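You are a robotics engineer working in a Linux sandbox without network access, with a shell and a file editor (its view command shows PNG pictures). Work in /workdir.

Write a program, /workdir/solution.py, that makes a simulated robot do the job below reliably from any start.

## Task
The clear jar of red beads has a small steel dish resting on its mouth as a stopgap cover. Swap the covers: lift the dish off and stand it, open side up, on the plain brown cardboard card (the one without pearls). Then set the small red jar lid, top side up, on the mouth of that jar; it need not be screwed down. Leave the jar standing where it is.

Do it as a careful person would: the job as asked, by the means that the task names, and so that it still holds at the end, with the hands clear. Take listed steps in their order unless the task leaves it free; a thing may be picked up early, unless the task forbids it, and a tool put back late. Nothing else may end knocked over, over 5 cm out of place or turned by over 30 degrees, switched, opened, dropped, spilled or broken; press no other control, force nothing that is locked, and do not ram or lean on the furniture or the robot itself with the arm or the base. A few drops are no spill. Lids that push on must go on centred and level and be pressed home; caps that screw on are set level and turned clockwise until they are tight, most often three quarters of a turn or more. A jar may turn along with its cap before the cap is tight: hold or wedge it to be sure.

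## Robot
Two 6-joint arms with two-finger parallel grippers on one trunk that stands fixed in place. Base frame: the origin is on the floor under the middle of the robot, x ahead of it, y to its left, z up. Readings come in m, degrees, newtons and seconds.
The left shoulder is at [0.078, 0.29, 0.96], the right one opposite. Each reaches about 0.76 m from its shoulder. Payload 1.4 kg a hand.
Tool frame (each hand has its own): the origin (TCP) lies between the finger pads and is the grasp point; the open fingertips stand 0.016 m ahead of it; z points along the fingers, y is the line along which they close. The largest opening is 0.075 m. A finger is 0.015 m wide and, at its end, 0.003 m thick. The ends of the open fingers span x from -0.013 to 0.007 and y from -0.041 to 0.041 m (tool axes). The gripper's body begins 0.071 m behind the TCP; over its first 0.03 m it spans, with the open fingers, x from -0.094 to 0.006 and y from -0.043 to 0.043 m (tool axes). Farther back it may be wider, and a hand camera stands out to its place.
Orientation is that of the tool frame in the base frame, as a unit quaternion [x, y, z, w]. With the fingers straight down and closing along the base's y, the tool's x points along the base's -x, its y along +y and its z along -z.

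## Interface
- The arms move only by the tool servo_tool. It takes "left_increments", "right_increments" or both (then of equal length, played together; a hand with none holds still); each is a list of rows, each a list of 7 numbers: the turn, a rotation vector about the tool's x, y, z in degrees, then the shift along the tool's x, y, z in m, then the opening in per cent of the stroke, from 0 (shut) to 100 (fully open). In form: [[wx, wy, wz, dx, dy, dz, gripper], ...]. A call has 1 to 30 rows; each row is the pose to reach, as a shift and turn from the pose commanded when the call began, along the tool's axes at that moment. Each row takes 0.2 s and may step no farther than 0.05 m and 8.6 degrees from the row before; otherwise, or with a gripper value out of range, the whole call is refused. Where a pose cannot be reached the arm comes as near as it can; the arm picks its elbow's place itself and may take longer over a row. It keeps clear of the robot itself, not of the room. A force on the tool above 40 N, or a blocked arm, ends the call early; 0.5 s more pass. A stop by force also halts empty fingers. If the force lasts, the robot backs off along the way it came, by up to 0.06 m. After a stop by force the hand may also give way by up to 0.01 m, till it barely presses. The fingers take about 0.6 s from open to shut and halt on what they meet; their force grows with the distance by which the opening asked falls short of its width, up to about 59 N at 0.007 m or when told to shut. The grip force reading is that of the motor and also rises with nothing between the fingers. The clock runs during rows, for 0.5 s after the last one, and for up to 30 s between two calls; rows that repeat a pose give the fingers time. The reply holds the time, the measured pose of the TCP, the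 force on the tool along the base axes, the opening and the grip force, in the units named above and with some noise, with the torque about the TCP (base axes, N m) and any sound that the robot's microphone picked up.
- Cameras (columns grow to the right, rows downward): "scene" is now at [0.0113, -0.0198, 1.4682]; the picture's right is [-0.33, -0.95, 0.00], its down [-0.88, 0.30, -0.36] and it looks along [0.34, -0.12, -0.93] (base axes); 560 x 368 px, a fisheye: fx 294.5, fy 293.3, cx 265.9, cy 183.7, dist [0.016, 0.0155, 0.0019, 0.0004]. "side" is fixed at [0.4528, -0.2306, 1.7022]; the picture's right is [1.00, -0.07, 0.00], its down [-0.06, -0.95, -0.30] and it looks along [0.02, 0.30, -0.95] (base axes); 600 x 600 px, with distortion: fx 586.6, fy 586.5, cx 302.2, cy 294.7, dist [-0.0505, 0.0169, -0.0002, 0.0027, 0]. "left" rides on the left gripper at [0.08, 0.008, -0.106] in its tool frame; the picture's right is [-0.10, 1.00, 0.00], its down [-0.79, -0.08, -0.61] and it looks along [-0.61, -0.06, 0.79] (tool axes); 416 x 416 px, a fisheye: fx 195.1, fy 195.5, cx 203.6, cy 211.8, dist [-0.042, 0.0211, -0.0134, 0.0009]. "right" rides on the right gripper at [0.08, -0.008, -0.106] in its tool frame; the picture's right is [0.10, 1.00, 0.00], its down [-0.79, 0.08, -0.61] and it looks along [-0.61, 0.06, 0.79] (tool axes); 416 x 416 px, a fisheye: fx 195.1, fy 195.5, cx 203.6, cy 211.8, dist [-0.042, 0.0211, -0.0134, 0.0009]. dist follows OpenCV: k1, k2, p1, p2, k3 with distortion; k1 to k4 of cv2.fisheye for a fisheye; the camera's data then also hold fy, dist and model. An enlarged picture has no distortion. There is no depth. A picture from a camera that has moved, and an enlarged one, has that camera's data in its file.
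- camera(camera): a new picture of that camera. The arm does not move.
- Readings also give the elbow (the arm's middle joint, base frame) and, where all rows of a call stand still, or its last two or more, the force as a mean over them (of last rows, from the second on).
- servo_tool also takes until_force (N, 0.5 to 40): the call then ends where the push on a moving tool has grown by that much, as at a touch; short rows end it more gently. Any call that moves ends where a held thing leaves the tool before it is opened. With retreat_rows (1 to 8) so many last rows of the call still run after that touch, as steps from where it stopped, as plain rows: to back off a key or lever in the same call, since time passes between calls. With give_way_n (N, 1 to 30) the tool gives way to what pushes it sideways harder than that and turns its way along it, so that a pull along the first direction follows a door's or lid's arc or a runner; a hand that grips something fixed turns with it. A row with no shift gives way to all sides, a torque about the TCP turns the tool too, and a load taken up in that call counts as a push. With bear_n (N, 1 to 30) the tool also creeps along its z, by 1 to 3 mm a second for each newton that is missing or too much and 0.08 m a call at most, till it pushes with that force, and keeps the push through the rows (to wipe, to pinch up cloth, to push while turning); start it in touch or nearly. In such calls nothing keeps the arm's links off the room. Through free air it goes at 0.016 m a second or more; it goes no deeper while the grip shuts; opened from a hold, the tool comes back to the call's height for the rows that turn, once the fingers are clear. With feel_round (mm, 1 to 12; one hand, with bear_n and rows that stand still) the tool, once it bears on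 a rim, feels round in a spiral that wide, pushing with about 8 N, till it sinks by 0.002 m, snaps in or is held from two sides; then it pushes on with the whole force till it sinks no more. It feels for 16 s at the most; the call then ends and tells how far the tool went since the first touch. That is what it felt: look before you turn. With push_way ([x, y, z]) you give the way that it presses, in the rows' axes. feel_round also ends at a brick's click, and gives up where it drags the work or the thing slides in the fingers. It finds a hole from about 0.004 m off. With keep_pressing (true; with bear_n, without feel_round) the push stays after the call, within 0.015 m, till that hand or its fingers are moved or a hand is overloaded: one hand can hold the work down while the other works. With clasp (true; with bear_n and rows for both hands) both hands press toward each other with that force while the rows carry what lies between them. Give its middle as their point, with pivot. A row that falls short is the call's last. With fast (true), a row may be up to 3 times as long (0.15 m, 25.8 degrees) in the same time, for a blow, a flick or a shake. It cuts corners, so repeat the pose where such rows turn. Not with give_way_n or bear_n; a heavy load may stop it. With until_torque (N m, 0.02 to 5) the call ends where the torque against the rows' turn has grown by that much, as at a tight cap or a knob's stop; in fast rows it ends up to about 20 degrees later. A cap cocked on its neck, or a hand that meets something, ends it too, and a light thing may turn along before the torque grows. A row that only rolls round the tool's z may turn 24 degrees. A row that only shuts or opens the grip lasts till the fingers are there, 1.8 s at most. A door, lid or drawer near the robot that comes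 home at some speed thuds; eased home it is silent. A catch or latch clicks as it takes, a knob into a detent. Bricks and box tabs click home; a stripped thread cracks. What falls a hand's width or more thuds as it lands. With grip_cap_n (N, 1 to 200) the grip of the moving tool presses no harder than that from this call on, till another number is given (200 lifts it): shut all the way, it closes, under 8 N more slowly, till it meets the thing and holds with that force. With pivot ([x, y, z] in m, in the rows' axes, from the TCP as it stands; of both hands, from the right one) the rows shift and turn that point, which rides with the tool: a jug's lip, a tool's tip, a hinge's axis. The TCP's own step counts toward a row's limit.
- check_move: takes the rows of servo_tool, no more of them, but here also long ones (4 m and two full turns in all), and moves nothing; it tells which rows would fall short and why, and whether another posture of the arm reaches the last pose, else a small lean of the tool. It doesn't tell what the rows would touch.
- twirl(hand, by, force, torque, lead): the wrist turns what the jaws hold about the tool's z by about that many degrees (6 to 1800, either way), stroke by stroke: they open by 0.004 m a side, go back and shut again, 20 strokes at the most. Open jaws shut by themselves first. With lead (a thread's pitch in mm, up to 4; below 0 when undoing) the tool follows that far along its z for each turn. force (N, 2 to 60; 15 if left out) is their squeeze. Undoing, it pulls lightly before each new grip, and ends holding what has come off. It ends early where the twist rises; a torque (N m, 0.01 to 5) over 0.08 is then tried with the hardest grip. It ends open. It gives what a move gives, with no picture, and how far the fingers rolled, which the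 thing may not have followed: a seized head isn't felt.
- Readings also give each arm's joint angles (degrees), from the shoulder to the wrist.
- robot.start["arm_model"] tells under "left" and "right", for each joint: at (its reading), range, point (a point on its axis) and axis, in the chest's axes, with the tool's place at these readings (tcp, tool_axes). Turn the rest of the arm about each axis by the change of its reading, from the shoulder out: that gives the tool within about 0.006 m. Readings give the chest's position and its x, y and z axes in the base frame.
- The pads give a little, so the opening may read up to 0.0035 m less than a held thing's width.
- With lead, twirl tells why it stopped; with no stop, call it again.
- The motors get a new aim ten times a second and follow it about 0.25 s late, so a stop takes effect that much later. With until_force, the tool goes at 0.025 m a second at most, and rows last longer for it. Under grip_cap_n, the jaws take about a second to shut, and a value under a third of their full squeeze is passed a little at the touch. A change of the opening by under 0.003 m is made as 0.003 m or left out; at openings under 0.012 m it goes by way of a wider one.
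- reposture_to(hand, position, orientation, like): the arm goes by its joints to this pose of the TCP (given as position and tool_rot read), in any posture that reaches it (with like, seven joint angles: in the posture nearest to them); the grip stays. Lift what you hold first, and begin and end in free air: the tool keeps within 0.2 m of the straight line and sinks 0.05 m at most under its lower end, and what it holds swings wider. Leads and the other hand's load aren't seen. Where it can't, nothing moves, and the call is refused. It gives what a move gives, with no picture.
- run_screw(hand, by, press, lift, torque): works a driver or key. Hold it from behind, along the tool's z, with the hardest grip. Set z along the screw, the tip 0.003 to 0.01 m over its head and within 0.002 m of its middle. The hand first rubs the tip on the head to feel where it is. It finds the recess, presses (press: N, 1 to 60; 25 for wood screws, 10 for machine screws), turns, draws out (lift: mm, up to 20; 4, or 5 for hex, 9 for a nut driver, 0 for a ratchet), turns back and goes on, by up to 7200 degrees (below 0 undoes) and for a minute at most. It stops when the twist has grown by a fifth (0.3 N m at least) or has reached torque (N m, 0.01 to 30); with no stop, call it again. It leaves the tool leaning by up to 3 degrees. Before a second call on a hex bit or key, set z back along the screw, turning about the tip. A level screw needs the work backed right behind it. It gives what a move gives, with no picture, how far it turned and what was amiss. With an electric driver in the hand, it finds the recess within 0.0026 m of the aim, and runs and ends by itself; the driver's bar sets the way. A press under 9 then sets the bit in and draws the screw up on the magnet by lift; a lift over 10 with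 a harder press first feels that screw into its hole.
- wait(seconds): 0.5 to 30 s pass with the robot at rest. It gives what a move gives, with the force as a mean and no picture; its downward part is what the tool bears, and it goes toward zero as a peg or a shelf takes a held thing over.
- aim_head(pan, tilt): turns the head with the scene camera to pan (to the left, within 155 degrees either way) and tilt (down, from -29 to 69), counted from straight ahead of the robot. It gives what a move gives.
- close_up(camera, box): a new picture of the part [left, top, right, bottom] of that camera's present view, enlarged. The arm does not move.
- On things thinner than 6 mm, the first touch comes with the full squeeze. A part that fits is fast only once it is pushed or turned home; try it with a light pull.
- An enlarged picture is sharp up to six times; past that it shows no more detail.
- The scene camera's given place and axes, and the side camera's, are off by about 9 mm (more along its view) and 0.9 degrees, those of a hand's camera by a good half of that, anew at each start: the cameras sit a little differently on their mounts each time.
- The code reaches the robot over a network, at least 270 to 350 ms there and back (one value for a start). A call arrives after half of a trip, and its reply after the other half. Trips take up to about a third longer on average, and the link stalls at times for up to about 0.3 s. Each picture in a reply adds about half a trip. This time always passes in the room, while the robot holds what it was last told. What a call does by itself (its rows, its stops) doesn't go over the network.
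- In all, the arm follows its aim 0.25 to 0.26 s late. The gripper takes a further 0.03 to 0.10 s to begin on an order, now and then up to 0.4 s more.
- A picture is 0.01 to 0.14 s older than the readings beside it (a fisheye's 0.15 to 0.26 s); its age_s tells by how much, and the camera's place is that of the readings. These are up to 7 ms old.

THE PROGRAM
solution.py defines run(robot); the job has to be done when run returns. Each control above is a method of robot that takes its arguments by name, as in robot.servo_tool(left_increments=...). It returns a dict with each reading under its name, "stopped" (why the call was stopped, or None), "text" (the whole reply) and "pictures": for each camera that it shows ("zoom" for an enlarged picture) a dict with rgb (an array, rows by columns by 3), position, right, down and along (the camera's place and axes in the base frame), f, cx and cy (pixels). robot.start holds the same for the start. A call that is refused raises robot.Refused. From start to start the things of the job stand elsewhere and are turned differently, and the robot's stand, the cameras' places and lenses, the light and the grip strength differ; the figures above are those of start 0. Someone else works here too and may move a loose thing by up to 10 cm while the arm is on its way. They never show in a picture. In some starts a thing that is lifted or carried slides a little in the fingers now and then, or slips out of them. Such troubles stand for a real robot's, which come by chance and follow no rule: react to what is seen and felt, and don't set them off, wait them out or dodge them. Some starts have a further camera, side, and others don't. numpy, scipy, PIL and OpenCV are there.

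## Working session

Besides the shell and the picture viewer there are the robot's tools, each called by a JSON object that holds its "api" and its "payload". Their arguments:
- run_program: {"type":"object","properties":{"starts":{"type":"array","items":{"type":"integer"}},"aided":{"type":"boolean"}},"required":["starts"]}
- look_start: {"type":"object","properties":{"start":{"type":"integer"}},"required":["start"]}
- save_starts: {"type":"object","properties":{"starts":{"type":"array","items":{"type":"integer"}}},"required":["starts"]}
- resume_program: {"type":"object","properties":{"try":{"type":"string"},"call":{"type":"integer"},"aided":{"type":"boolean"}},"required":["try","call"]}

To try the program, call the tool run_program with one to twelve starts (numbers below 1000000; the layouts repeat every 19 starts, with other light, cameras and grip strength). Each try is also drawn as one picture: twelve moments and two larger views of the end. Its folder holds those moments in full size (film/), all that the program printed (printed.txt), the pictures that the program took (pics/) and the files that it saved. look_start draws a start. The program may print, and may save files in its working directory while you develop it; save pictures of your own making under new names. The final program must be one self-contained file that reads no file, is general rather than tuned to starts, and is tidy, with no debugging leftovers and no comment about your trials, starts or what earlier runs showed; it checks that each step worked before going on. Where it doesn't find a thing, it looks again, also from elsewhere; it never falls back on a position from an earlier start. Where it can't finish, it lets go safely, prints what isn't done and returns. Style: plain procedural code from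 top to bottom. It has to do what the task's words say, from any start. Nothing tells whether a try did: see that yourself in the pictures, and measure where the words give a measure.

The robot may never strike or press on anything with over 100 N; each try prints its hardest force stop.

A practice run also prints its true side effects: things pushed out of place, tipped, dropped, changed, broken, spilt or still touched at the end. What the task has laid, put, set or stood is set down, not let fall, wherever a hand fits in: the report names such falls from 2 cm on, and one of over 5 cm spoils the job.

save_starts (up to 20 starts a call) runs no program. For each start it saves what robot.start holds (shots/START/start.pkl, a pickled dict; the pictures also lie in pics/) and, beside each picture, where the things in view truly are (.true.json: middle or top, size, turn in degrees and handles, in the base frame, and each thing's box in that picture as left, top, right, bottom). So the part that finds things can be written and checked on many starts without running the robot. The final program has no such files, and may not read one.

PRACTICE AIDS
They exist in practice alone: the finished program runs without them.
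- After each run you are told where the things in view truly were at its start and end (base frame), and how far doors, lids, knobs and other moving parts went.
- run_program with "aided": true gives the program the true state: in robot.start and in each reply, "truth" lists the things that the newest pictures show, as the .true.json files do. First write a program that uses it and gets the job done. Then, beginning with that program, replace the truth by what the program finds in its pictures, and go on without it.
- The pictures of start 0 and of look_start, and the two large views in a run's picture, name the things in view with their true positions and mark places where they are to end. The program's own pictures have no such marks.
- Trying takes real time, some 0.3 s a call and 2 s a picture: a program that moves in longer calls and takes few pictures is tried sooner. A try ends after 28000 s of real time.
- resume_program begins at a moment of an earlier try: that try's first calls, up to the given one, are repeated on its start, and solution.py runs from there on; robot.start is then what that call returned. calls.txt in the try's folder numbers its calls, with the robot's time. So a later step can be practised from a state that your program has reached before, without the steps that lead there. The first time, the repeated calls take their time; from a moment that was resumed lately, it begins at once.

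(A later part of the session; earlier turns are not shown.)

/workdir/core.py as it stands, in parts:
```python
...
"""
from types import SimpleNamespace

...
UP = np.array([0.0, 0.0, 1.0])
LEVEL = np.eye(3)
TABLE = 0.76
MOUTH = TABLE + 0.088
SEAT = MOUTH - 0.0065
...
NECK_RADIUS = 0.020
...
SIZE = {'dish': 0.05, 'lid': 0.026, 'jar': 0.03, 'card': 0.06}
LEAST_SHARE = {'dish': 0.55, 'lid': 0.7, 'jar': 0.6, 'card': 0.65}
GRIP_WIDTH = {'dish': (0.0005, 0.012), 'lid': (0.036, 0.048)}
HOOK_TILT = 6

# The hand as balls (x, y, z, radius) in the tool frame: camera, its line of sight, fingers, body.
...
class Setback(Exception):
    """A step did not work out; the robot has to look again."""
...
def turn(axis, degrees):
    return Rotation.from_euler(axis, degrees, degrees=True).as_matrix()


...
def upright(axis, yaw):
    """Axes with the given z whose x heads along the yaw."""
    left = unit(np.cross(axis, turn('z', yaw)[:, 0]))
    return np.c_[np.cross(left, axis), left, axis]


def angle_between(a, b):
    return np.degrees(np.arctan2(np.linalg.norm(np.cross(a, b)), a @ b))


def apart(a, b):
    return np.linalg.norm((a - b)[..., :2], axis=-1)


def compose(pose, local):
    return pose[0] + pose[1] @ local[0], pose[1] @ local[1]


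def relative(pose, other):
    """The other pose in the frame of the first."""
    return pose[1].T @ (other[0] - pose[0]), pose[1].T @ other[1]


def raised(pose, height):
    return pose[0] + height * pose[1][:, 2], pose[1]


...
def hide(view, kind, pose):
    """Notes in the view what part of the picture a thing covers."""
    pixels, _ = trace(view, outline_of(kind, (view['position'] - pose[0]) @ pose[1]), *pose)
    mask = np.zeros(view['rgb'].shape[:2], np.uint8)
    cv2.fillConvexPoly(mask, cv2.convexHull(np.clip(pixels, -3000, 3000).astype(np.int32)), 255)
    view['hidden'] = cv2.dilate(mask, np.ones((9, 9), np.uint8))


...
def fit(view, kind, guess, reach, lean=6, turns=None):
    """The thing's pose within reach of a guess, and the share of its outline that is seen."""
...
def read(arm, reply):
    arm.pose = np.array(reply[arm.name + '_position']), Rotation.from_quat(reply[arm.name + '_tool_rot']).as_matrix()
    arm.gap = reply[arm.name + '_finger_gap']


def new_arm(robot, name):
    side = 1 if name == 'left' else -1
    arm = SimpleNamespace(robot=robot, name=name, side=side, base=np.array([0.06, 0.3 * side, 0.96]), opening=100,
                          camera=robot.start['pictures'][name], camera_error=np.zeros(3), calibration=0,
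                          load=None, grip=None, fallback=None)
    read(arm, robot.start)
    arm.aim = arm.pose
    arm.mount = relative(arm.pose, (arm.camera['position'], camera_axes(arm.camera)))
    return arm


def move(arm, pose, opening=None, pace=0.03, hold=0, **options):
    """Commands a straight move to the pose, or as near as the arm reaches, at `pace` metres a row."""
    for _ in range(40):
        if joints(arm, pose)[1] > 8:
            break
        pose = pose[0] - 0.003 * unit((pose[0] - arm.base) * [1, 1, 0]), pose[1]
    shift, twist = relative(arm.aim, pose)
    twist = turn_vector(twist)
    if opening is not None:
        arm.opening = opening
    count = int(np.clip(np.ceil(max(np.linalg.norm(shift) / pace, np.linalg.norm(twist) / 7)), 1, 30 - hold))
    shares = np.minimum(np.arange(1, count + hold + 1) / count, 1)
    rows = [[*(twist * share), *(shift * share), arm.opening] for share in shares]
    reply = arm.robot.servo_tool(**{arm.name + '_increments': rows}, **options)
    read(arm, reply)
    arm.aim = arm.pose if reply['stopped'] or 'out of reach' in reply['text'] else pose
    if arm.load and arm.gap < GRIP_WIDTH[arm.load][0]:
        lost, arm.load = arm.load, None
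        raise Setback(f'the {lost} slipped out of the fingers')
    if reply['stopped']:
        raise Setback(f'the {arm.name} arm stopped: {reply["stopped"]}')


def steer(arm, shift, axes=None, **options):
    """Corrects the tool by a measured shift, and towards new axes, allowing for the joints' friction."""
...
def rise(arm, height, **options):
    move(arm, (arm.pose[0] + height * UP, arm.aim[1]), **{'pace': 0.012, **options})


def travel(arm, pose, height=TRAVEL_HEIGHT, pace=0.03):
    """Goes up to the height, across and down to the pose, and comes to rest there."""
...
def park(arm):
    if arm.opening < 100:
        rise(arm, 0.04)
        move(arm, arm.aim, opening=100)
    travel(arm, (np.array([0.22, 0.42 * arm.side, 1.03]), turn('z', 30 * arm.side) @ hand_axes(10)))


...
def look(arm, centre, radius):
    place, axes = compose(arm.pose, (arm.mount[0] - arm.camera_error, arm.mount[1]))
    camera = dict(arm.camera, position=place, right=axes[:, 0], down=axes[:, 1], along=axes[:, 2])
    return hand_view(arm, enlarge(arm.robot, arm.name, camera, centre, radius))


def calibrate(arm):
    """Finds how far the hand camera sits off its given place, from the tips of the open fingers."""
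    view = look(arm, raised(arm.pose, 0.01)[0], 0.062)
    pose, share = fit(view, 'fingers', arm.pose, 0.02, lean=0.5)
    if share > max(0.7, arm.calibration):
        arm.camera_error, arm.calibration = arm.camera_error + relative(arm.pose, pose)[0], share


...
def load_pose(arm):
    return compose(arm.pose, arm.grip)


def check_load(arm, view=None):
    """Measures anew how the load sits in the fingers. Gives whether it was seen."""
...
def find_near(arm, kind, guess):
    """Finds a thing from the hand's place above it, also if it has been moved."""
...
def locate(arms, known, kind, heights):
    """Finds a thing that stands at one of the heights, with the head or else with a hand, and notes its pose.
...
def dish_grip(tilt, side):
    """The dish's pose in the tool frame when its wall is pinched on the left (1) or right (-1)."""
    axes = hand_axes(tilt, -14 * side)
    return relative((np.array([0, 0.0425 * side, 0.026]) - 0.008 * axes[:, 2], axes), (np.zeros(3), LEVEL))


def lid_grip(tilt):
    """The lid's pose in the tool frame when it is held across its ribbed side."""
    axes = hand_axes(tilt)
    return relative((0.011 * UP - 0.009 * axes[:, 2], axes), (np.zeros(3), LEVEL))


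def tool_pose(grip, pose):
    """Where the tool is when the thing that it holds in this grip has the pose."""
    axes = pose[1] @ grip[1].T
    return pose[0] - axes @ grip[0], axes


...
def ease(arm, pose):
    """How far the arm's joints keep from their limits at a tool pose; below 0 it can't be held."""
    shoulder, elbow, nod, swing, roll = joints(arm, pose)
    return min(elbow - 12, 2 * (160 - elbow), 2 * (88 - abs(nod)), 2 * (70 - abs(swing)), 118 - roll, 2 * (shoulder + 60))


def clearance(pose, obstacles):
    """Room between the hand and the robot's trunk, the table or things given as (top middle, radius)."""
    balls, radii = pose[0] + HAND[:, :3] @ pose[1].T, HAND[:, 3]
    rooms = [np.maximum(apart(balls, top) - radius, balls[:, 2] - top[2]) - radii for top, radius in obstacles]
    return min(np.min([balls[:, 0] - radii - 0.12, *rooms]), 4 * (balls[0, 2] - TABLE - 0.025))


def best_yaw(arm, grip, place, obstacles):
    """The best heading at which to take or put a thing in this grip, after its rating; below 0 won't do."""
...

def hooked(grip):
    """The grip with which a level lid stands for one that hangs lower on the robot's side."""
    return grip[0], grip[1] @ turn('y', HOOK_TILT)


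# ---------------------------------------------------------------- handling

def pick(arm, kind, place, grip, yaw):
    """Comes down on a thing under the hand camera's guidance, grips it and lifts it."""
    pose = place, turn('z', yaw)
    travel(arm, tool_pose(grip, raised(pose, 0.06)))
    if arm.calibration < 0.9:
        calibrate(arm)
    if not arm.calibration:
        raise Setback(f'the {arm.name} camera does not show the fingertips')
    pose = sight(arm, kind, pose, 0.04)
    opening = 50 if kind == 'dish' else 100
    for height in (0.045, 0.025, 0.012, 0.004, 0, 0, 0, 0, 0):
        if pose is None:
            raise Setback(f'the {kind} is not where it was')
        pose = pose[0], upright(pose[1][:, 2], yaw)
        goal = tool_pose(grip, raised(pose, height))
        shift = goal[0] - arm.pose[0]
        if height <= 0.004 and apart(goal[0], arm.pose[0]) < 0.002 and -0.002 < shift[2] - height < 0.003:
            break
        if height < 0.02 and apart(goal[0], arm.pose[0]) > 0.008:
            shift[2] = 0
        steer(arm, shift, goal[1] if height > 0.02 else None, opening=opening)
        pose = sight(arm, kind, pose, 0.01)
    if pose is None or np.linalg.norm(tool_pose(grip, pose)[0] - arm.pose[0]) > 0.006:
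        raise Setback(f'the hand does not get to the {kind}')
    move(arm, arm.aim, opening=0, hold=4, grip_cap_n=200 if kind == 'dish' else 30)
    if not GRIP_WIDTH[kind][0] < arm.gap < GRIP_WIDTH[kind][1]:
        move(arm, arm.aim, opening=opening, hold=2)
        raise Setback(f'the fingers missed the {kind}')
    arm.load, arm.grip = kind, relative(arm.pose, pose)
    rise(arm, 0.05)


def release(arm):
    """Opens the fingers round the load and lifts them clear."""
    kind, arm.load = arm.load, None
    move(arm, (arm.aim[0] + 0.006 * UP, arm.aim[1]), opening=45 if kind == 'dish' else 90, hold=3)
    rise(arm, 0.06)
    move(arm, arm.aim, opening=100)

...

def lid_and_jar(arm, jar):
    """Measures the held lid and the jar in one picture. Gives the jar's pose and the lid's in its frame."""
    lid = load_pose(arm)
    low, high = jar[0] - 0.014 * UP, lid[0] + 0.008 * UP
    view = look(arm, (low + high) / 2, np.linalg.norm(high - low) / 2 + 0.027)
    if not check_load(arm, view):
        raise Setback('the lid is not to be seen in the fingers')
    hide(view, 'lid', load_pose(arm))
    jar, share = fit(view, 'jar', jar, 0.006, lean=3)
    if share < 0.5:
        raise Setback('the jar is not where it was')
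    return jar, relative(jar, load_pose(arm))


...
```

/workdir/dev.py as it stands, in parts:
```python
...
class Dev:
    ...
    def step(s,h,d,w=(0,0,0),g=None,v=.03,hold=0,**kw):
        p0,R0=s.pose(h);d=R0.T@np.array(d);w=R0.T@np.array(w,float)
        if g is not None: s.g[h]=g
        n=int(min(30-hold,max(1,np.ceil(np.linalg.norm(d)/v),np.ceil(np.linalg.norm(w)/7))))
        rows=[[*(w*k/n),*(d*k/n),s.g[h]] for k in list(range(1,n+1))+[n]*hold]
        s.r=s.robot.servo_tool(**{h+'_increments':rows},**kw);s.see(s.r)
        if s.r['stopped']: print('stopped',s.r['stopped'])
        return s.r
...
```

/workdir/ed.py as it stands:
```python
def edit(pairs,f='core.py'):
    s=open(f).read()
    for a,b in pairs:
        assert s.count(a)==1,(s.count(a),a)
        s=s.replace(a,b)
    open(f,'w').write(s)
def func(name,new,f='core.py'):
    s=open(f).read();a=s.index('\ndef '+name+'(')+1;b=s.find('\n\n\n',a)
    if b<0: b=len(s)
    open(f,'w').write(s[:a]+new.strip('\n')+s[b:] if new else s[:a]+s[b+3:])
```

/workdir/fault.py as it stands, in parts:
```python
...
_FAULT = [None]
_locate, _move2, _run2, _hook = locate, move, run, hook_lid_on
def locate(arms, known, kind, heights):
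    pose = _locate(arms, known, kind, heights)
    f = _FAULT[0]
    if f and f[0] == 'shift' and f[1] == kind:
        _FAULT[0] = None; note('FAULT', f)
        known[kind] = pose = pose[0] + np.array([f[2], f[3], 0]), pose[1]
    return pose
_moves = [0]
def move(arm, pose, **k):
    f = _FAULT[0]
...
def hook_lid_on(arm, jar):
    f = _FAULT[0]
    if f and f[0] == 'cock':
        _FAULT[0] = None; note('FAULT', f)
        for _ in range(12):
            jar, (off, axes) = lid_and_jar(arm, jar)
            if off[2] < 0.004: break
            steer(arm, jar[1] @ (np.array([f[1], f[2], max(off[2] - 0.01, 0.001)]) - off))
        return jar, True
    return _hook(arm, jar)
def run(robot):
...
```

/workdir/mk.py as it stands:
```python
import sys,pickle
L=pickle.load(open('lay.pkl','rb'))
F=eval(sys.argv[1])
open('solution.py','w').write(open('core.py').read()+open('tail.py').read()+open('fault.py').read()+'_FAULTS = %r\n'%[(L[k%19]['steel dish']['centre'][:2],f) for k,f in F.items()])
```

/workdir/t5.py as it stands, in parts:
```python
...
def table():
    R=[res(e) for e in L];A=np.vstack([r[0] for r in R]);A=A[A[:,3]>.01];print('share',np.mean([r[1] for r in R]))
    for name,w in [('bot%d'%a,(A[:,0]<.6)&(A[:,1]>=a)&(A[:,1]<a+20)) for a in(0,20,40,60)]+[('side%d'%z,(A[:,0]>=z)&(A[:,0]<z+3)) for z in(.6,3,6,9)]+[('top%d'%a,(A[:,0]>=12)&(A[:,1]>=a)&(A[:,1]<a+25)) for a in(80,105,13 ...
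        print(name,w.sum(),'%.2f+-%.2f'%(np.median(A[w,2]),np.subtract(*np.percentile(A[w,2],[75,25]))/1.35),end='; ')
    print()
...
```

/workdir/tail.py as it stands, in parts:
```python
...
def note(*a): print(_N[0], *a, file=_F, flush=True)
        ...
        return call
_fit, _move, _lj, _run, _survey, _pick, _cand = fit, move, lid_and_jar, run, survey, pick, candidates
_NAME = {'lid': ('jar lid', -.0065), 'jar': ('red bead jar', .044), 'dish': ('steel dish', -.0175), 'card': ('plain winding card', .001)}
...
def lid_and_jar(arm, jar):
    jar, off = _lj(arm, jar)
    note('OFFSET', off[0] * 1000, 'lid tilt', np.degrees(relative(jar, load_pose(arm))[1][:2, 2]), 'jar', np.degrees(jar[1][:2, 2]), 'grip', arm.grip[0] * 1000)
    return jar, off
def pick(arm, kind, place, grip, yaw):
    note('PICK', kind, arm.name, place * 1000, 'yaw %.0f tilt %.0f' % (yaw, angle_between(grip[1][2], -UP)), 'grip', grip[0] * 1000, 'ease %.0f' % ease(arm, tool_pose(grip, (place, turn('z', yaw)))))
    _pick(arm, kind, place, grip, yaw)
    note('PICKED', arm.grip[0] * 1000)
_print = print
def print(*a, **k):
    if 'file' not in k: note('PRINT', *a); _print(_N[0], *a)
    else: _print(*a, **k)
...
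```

View /workdir/pics/m.png

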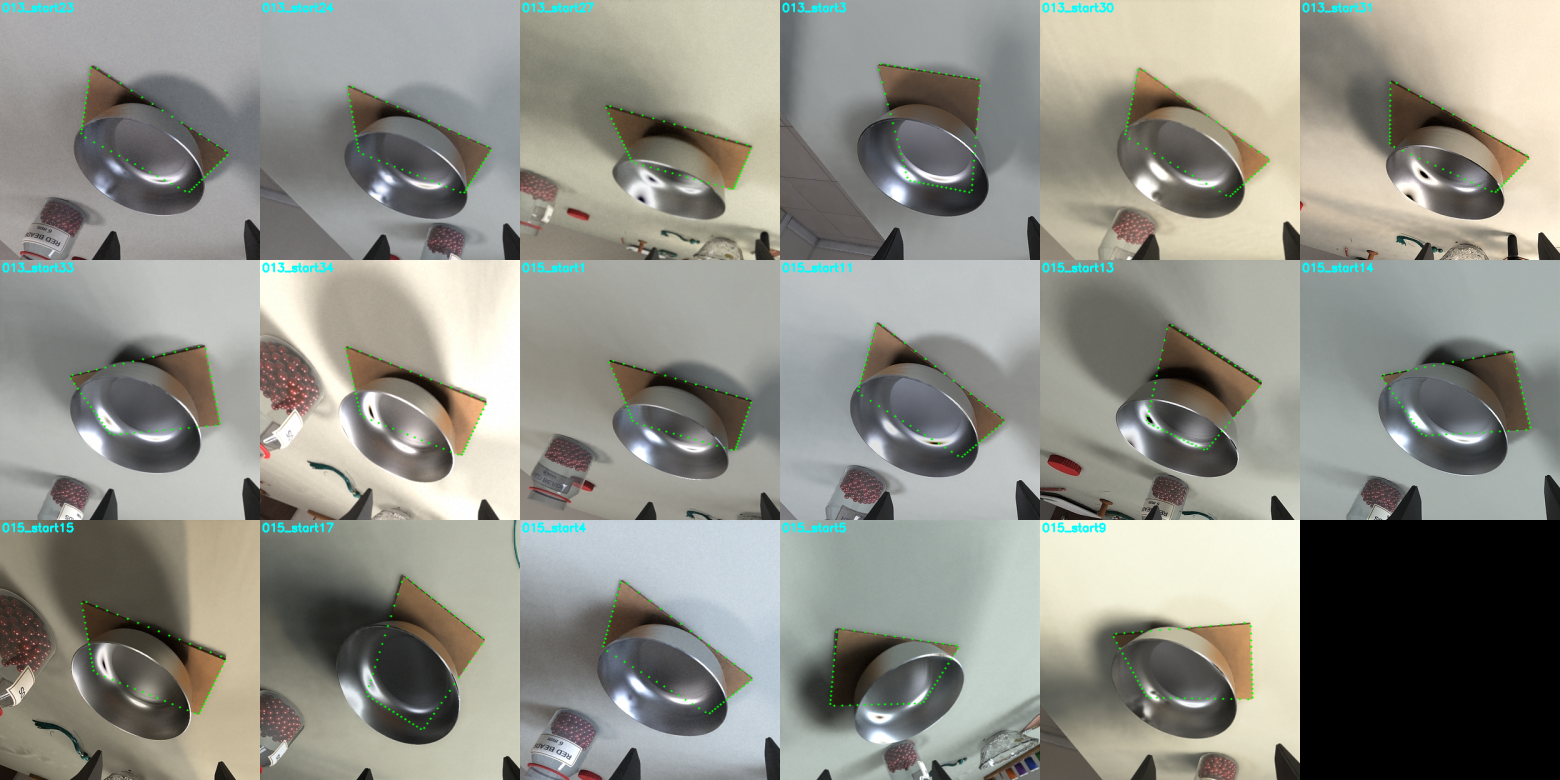

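```bash
cd /workdir && python - <<'E'
from ed import *
s=open('core.py').read()
a=s.index('# ---------------------------------------------------------------- handling')
s=s[:a]+'''# ---------------------------------------------------------------- handling

def pick(arm, kind, place, grip, yaw):
    """Comes down on a thing under the hand camera's guidance, grips it and lifts it. Gives where it stood."""
    pose = place, turn('z', yaw)
    hover = 0.11 if place[2] == TABLE else 0.06
    travel(arm, tool_pose(grip, raised(pose, hover)))
    if arm.calibration < 0.9:
        calibrate(arm)
    if not arm.calibration:
        raise Setback(f'the {arm.name} camera does not show the fingertips')
    pose = sight(arm, kind, pose, 0.04)
    opening = 50 if kind == 'dish' else 100
    for height in [step for step in (0.09, 0.045, 0.025, 0.012, 0.004) if step < hover] + [0] * 5:
        if pose is None:
            raise Setback(f'the {kind} is not where it was')
        pose = pose[0], upright(pose[1][:, 2], yaw)
        goal = tool_pose(grip, raised(pose, height))
        shift = goal[0] - arm.pose[0]
        if height <= 0.004 and apart(goal[0], arm.pose[0]) < 0.002 and -0.002 < shift[2] - height < 0.003:
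            break
        if height < 0.02 and apart(goal[0], arm.pose[0]) > 0.008:
            shift[2] = 0
        steer(arm, shift, goal[1] if height > 0.02 else None, opening=opening)
        pose = sight(arm, kind, pose, 0.01)
    if pose is None or np.linalg.norm(tool_pose(grip, pose)[0] - arm.pose[0]) > 0.006:
        raise Setback(f'the hand does not get to the {kind}')
    move(arm, arm.aim, opening=0, hold=4, grip_cap_n=SQUEEZE[kind])
    if not GRIP_WIDTH[kind][0] < arm.gap < GRIP_WIDTH[kind][1]:
        move(arm, arm.aim, opening=opening, hold=2)
        raise Setback(f'the fingers missed the {kind}')
    arm.load, arm.grip = kind, relative(arm.pose, pose)
    rise(arm, 0.05)
    return pose[0]


def carry_over(arm, kind, pose, obstacles):
    """Carries the load over the card or the jar, following it if it has been moved. Gives its pose and a heading."""
    for _ in range(4):
        grip = hooked(arm.grip) if arm.load == 'lid' else arm.grip
        rating, yaw = best_yaw(arm, grip, pose[0], obstacles)
        if rating < LEAST_RATING:
            break
        hover = tool_pose(grip, (np.r_[pose[0][:2], MOUTH + 0.05], turn('z', yaw)))
        travel(arm, hover, hover[0][2], pace=0.02)
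        check_load(arm)
        expected, pose = pose, find_near(arm, kind, pose)
        if apart(expected[0], pose[0]) < 0.035:
            return pose, yaw
    raise Setback(f'the {arm.name} hand does not get to the {kind}')


def lower_to_touch(arm):
    """Goes down in small steps until the load rests on something."""
    stalls = 0
    for _ in range(20):
        before = arm.pose[0][2]
        steer(arm, -0.004 * UP)
        stalls = stalls + 1 if before - arm.pose[0][2] < 0.0012 else 0
        if stalls == 2:
            return


def release(arm):
    """Opens the fingers round the load and lifts them clear."""
    kind, arm.load = arm.load, None
    move(arm, (arm.aim[0] + 0.006 * UP, arm.aim[1]), opening=45 if kind == 'dish' else 90, hold=3)
    rise(arm, 0.06)
    move(arm, arm.aim, opening=100)


def inspect(arm, kind, support_kind, support, height):
    """How a thing that has been let go stands on its support: its distance off the middle, height and tilt."""
    guess = raised(support, height)
    view = look(arm, guess[0] + SIZE[kind] / 3 * UP, SIZE[kind] + 0.024)
    pose, share = fit(view, kind, guess, 0.018)
    hide(view, kind, pose)
    support, support_share = fit(view, support_kind, (pose[0] - height * UP, support[1]), 0.01, lean=3)
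    if share < LEAST_SHARE[kind] or support_share < LEAST_SHARE[support_kind]:
        raise Setback(f'the {kind} is not to be seen on the {support_kind}')
    offset, axes = relative(support, pose)
    return np.linalg.norm(offset[:2]), offset[2], angle_between(axes[:, 2], UP)


def put_aside(arm, place, obstacles):
    """Sets the load down on the table."""
    _, yaw = best_yaw(arm, arm.grip, place, obstacles)
    travel(arm, tool_pose(arm.grip, (place + 0.03 * UP, turn('z', yaw))), MOUTH + 0.08, pace=0.015)
    lower_to_touch(arm)
    release(arm)


def clear_hands(arms):
    """Sets down what a hand still holds and takes the hands out of the way."""
    for arm in arms:
        for _ in range(3):
            try:
                if arm.load:
                    put_aside(arm, *arm.free_spot)
                park(arm)
                break
            except (Setback, arm.robot.Refused) as trouble:
                print(trouble)


# ---------------------------------------------------------------- the dish

def lower_dish(arm, card, yaw, obstacles):
    """Brings the dish down to just above the card's middle. Gives the card's pose, or None if it has gone."""
    for height in (0.1, 0.05, 0.025, 0.012, 0.005):
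        goal = tool_pose(arm.grip, (raised(card, height)[0], upright(card[1][:, 2], yaw)))
        level = height > 0.02 and ease(arm, goal) > 5 and clearance(goal, obstacles) > 0
        shift = goal[0] - arm.pose[0] if level else raised(card, height)[0] - load_pose(arm)[0]
        steer(arm, shift, goal[1] if level else None)
        if height > 0.02:
            check_load(arm)
            card = sight(arm, 'card', card, 0.01)
            if card is None:
                break
    return card


def move_dish(arms, known):
    """Stands the dish on the card. It is taken from the jar or, after a setback, from the table."""
    dish = locate(arms, known, 'dish', [MOUTH, TABLE])[0]
    jar = dish if dish[2] == MOUTH else locate(arms, known, 'jar', [MOUTH])[0]
    card = locate(arms, known, 'card', [TABLE])
    obstacles = [(jar, 0.03)]
    plans = []
    for arm, tilt, side in product(arms, range(15, 46, 5), (1, -1)):
        grip = dish_grip(tilt, side)
        take, yaw = best_yaw(arm, grip, dish, obstacles if dish[2] == TABLE else [])
        put, _ = best_yaw(arm, grip, card[0], obstacles)
        plans.append((min(take, put) - 0.4 * abs(tilt - 25) + 0.1 * (take + put), arm, grip, yaw))
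    arm, grip, yaw = best_plan(plans, 'dish')

    arm.free_spot = card[0], obstacles
    pick(arm, 'dish', dish, grip, yaw)
    for _ in range(4):
        known['card'], yaw = carry_over(arm, 'card', known['card'], obstacles)
        card = lower_dish(arm, known['card'], yaw, obstacles)
        if card is not None:
            break
    else:
        raise Setback('the card does not stay in view')
    lower_to_touch(arm)
    release(arm)
    known['dish'] = np.r_[card[0][:2], TABLE], LEVEL
    off_middle, _, tilt = inspect(arm, 'dish', 'card', card, 0)
    if off_middle > 0.015 or tilt > 10:
        raise Setback('the dish does not stand level in the middle of the card')


# ---------------------------------------------------------------- the lid

def jar_under_lid(arm, jar):
    """Measures the held lid and the jar in one picture. Gives the jar's pose, or None if either doesn't show."""
    low, high = jar[0] - 0.014 * UP, load_pose(arm)[0] + 0.008 * UP
    view = look(arm, (low + high) / 2, np.linalg.norm(high - low) / 2 + 0.027)
    if not check_load(arm, view):
        return None
    hide(view, 'lid', load_pose(arm))
    jar, share = fit(view, 'jar', jar, 0.006, lean=3)
    return jar if share > 0.5 else None


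def hook_lid_on(arm, jar):
    """One try to bring the lid down over the neck. Gives the jar's pose if the lid has got to its seat, or None.

    The lid hangs a little lower on the robot's side and is kept short of the jar until that side is
    below the mouth. It then moves forward, so that the neck centres it, and on down to its seat.
    Where it pushes the jar's mouth aside, the hand brings it back.
    """
    at_rest, stalls, last_height = jar, 0, 1
    for _ in range(30):
        jar = jar_under_lid(arm, jar)
        if jar is None:
            break
        offset, axes = relative(jar, load_pose(arm))
        height = offset[2]
        lowest = height - NECK_RADIUS * np.linalg.norm(axes[:2, 2])
        if lowest > 0:
            at_rest = jar
        pushed = relative(at_rest, jar)[0] * [1, 1, 0]
        stalls = stalls + 1 if height < 0.004 and last_height - height < 0.0006 else 0
        last_height = height
        if lowest < (-0.005 if stalls else -0.006) and np.linalg.norm(offset[:2]) < 0.003:
            return at_rest
        astray = height < 0.003 and (offset[0] > 0.002 or abs(offset[1]) > 0.0025)
        if astray or stalls >= 4 or height < -0.008 or np.linalg.norm(pushed) > 0.006:
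            break
        wanted = np.array([-0.002 if height > 0.001 else -0.0005, 0, height - np.clip(0.4 * height, 0.003, 0.01)])
        if height > 0.012:
            goal = tool_pose(hooked(arm.grip), compose(jar, (wanted, LEVEL)))
            steer(arm, goal[0] - arm.pose[0], goal[1])
            continue
        shift = (wanted - offset) * [0.8, 1, 1] - 1.5 * (pushed - np.clip(pushed, -0.0008, 0.0008))
        if 0.003 < height < 0.008 and np.linalg.norm(shift[:2]) > 0.002:
            shift[2] = -0.001
        steer(arm, jar[1] @ shift, pace=0.003)
    return None


def move_lid(arms, known):
    """Seats the lid on the jar. It is taken from the table or, after a setback, from where it lies on the jar."""
    lid = locate(arms, known, 'lid', [TABLE, SEAT])[0]
    if lid[2] == TABLE:
        jar = locate(arms, known, 'jar', [MOUTH])[0]
        known['free spot'] = lid
    else:
        jar = np.r_[lid[:2], MOUTH]
    obstacles = [(jar, 0.03), (known['dish'][0] + 0.04 * UP, 0.05)]
    plans = []
    for arm, tilt in product(arms, range(20, 48, 3)):
        grip = lid_grip(tilt)
        take, yaw = best_yaw(arm, grip, lid, obstacles if lid[2] == TABLE else [])
        put, _ = best_yaw(arm, hooked(grip), jar, [])
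        plans.append((min(take, put) - 0.3 * abs(tilt - 29) + 0.1 * put, arm, grip, yaw))
    arm, grip, yaw = best_plan(plans, 'lid')

    arm.free_spot = known['free spot'], obstacles
    taken_from = pick(arm, 'lid', lid, grip, yaw)
    if lid[2] == TABLE:
        arm.free_spot = taken_from, obstacles
    for _ in range(6):
        (jar, axes), yaw = carry_over(arm, 'jar', (jar, LEVEL), [])
        seat = hook_lid_on(arm, (jar, upright(axes[:, 2], yaw)))
        if seat is not None:
            break
    else:
        raise Setback('the lid does not go onto the neck')
    release(arm)
    known['lid'] = np.r_[jar[:2], SEAT], LEVEL
    off_middle, height, tilt = inspect(arm, 'lid', 'jar', seat, SEAT - MOUTH)
    if off_middle > 0.003 or height > -0.0045 or tilt > 4:
        raise Setback('the lid does not sit level and down on the neck')


# ---------------------------------------------------------------- the job

def attempt(step, arms, known):
    """Tries a step until it works, and clears the hands after each try. Gives whether it has worked."""
    for _ in range(5):
        try:
            step(arms, known)
            return True
        except (Setback, arms[0].robot.Refused) as trouble:
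            print(trouble)
        finally:
            clear_hands(arms)
    return False


def run(robot):
    arms = [new_arm(robot, 'left'), new_arm(robot, 'right')]
    for arm in arms:
        calibrate(arm)
    clear_hands(arms)
    known = {}
    if not attempt(move_dish, arms, known):
        print('Not done: the dish is not on the card, and the lid is not on the jar.')
    elif not attempt(move_lid, arms, known):
        print('Not done: the dish is on the card, but the lid is not on the jar.')
    else:
        print('Done: the dish stands on the card and the lid sits on the jar.')
'''
open('core.py','w').write(s)
edit([("from types import SimpleNamespace","from itertools import product\nfrom types import SimpleNamespace"),
("load=None, grip=None, fallback=None)","load=None, grip=None, free_spot=None)"),
("GRIP_WIDTH = {'dish': (0.0005, 0.012), 'lid': (0.036, 0.048)}\nHOOK_TILT = 6\n",
 "EMPTY_GAP = 0.0008\nGRIP_WIDTH = {'dish': (EMPTY_GAP, 0.012), 'lid': (0.036, 0.048)}\nSQUEEZE = {'dish': 200, 'lid': 30}\nHOOK_TILT = 6\nLEAST_RATING = -20\n"),
("    if arm.load and arm.gap < GRIP_WIDTH[arm.load][0]:","    if arm.load and arm.gap < EMPTY_GAP and not check_load(arm):"),
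("def hooked(grip):",'''def best_plan(plans, kind):
    """Of plans given as (rating, arm, grip, heading), the best one."""
    rating, *plan = max(plans, key=lambda plan: plan[0])
    if rating < LEAST_RATING:
        raise Setback(f'no hand can take and put the {kind} as things stand')
    return plan


def hooked(grip):'''),
])
edit([("_fit, _move, _lj, _run, _survey, _pick, _cand = fit, move, lid_and_jar, run, survey, pick, candidates","_fit, _move, _lj, _run, _inspect, _pick, _cand = fit, move, jar_under_lid, run, inspect, pick, candidates"),
("""def lid_and_jar(arm, jar):
    jar, off = _lj(arm, jar)
""","""def inspect(*a):
    r = _inspect(*a); note('INSPECT', a[1], '%.1f %.1f %.1f' % (r[0] * 1000, r[1] * 1000, r[2])); return r
def jar_under_lid(arm, jar):
    jar = _lj(arm, jar)
    if jar is None: note('LOST'); return None
    off = relative(jar, load_pose(arm))
"""),("    return jar, off\n","    return jar\n"),
("    _pick(arm, kind, place, grip, yaw)\n    note('PICKED', arm.grip[0] * 1000)","    r = _pick(arm, kind, place, grip, yaw)\n    note('PICKED', arm.grip[0] * 1000); return r")],'tail.py')
edit([("jar, (off, axes) = lid_and_jar(arm, jar)","jar = jar_under_lid(arm, jar); off = relative(jar, load_pose(arm))[0]"),("        return jar, True\n","        return jar\n"),
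("    f = _FAULT[0]\n    if f and f[0] == 'shift'","    f = _FAULT[0]\n    if f and f[0] == 'shift'"),
("_moves = [0]\n","""_survey2, _sight2 = survey, sight
def survey(robot, kind, places):
    f = _FAULT[0]
    return None if f and f[0] == 'blind' else _survey2(robot, kind, places)
def sight(arm, kind, guess, reach):
    f = _FAULT[0]
    if f and f[0] == 'lose' and kind == f[1] and reach < 0.02:
        _moves[0] += 1
        if _moves[0] == f[2]: _FAULT[0] = None; note('FAULT', f); return None
    return _sight2(arm, kind, guess, reach)
_moves = [0]
"""),
("    if f and f[0] == 'cock':","""    if f and f[0] == 'aside':
        _FAULT[0] = None; raise Setback('injected')
    if f and f[0] == 'again':
        _FAULT[0] = None; _hook(arm, jar); return None
    if f and f[0] == 'cock':""")],'fault.py')
E
python mk.py "{12:('aside',),4:('blind',),13:('blind',),5:('lose','card',3),17:('cock',0,.008),9:('again',),14:('cock',.009,.0),16:('lose','lid',4)}" && python -c "import solution" && rm -f notes.txt; python -m pyflakes core.py 2>&1 | head
```

```text
python3.13: No module named pyflakes
```

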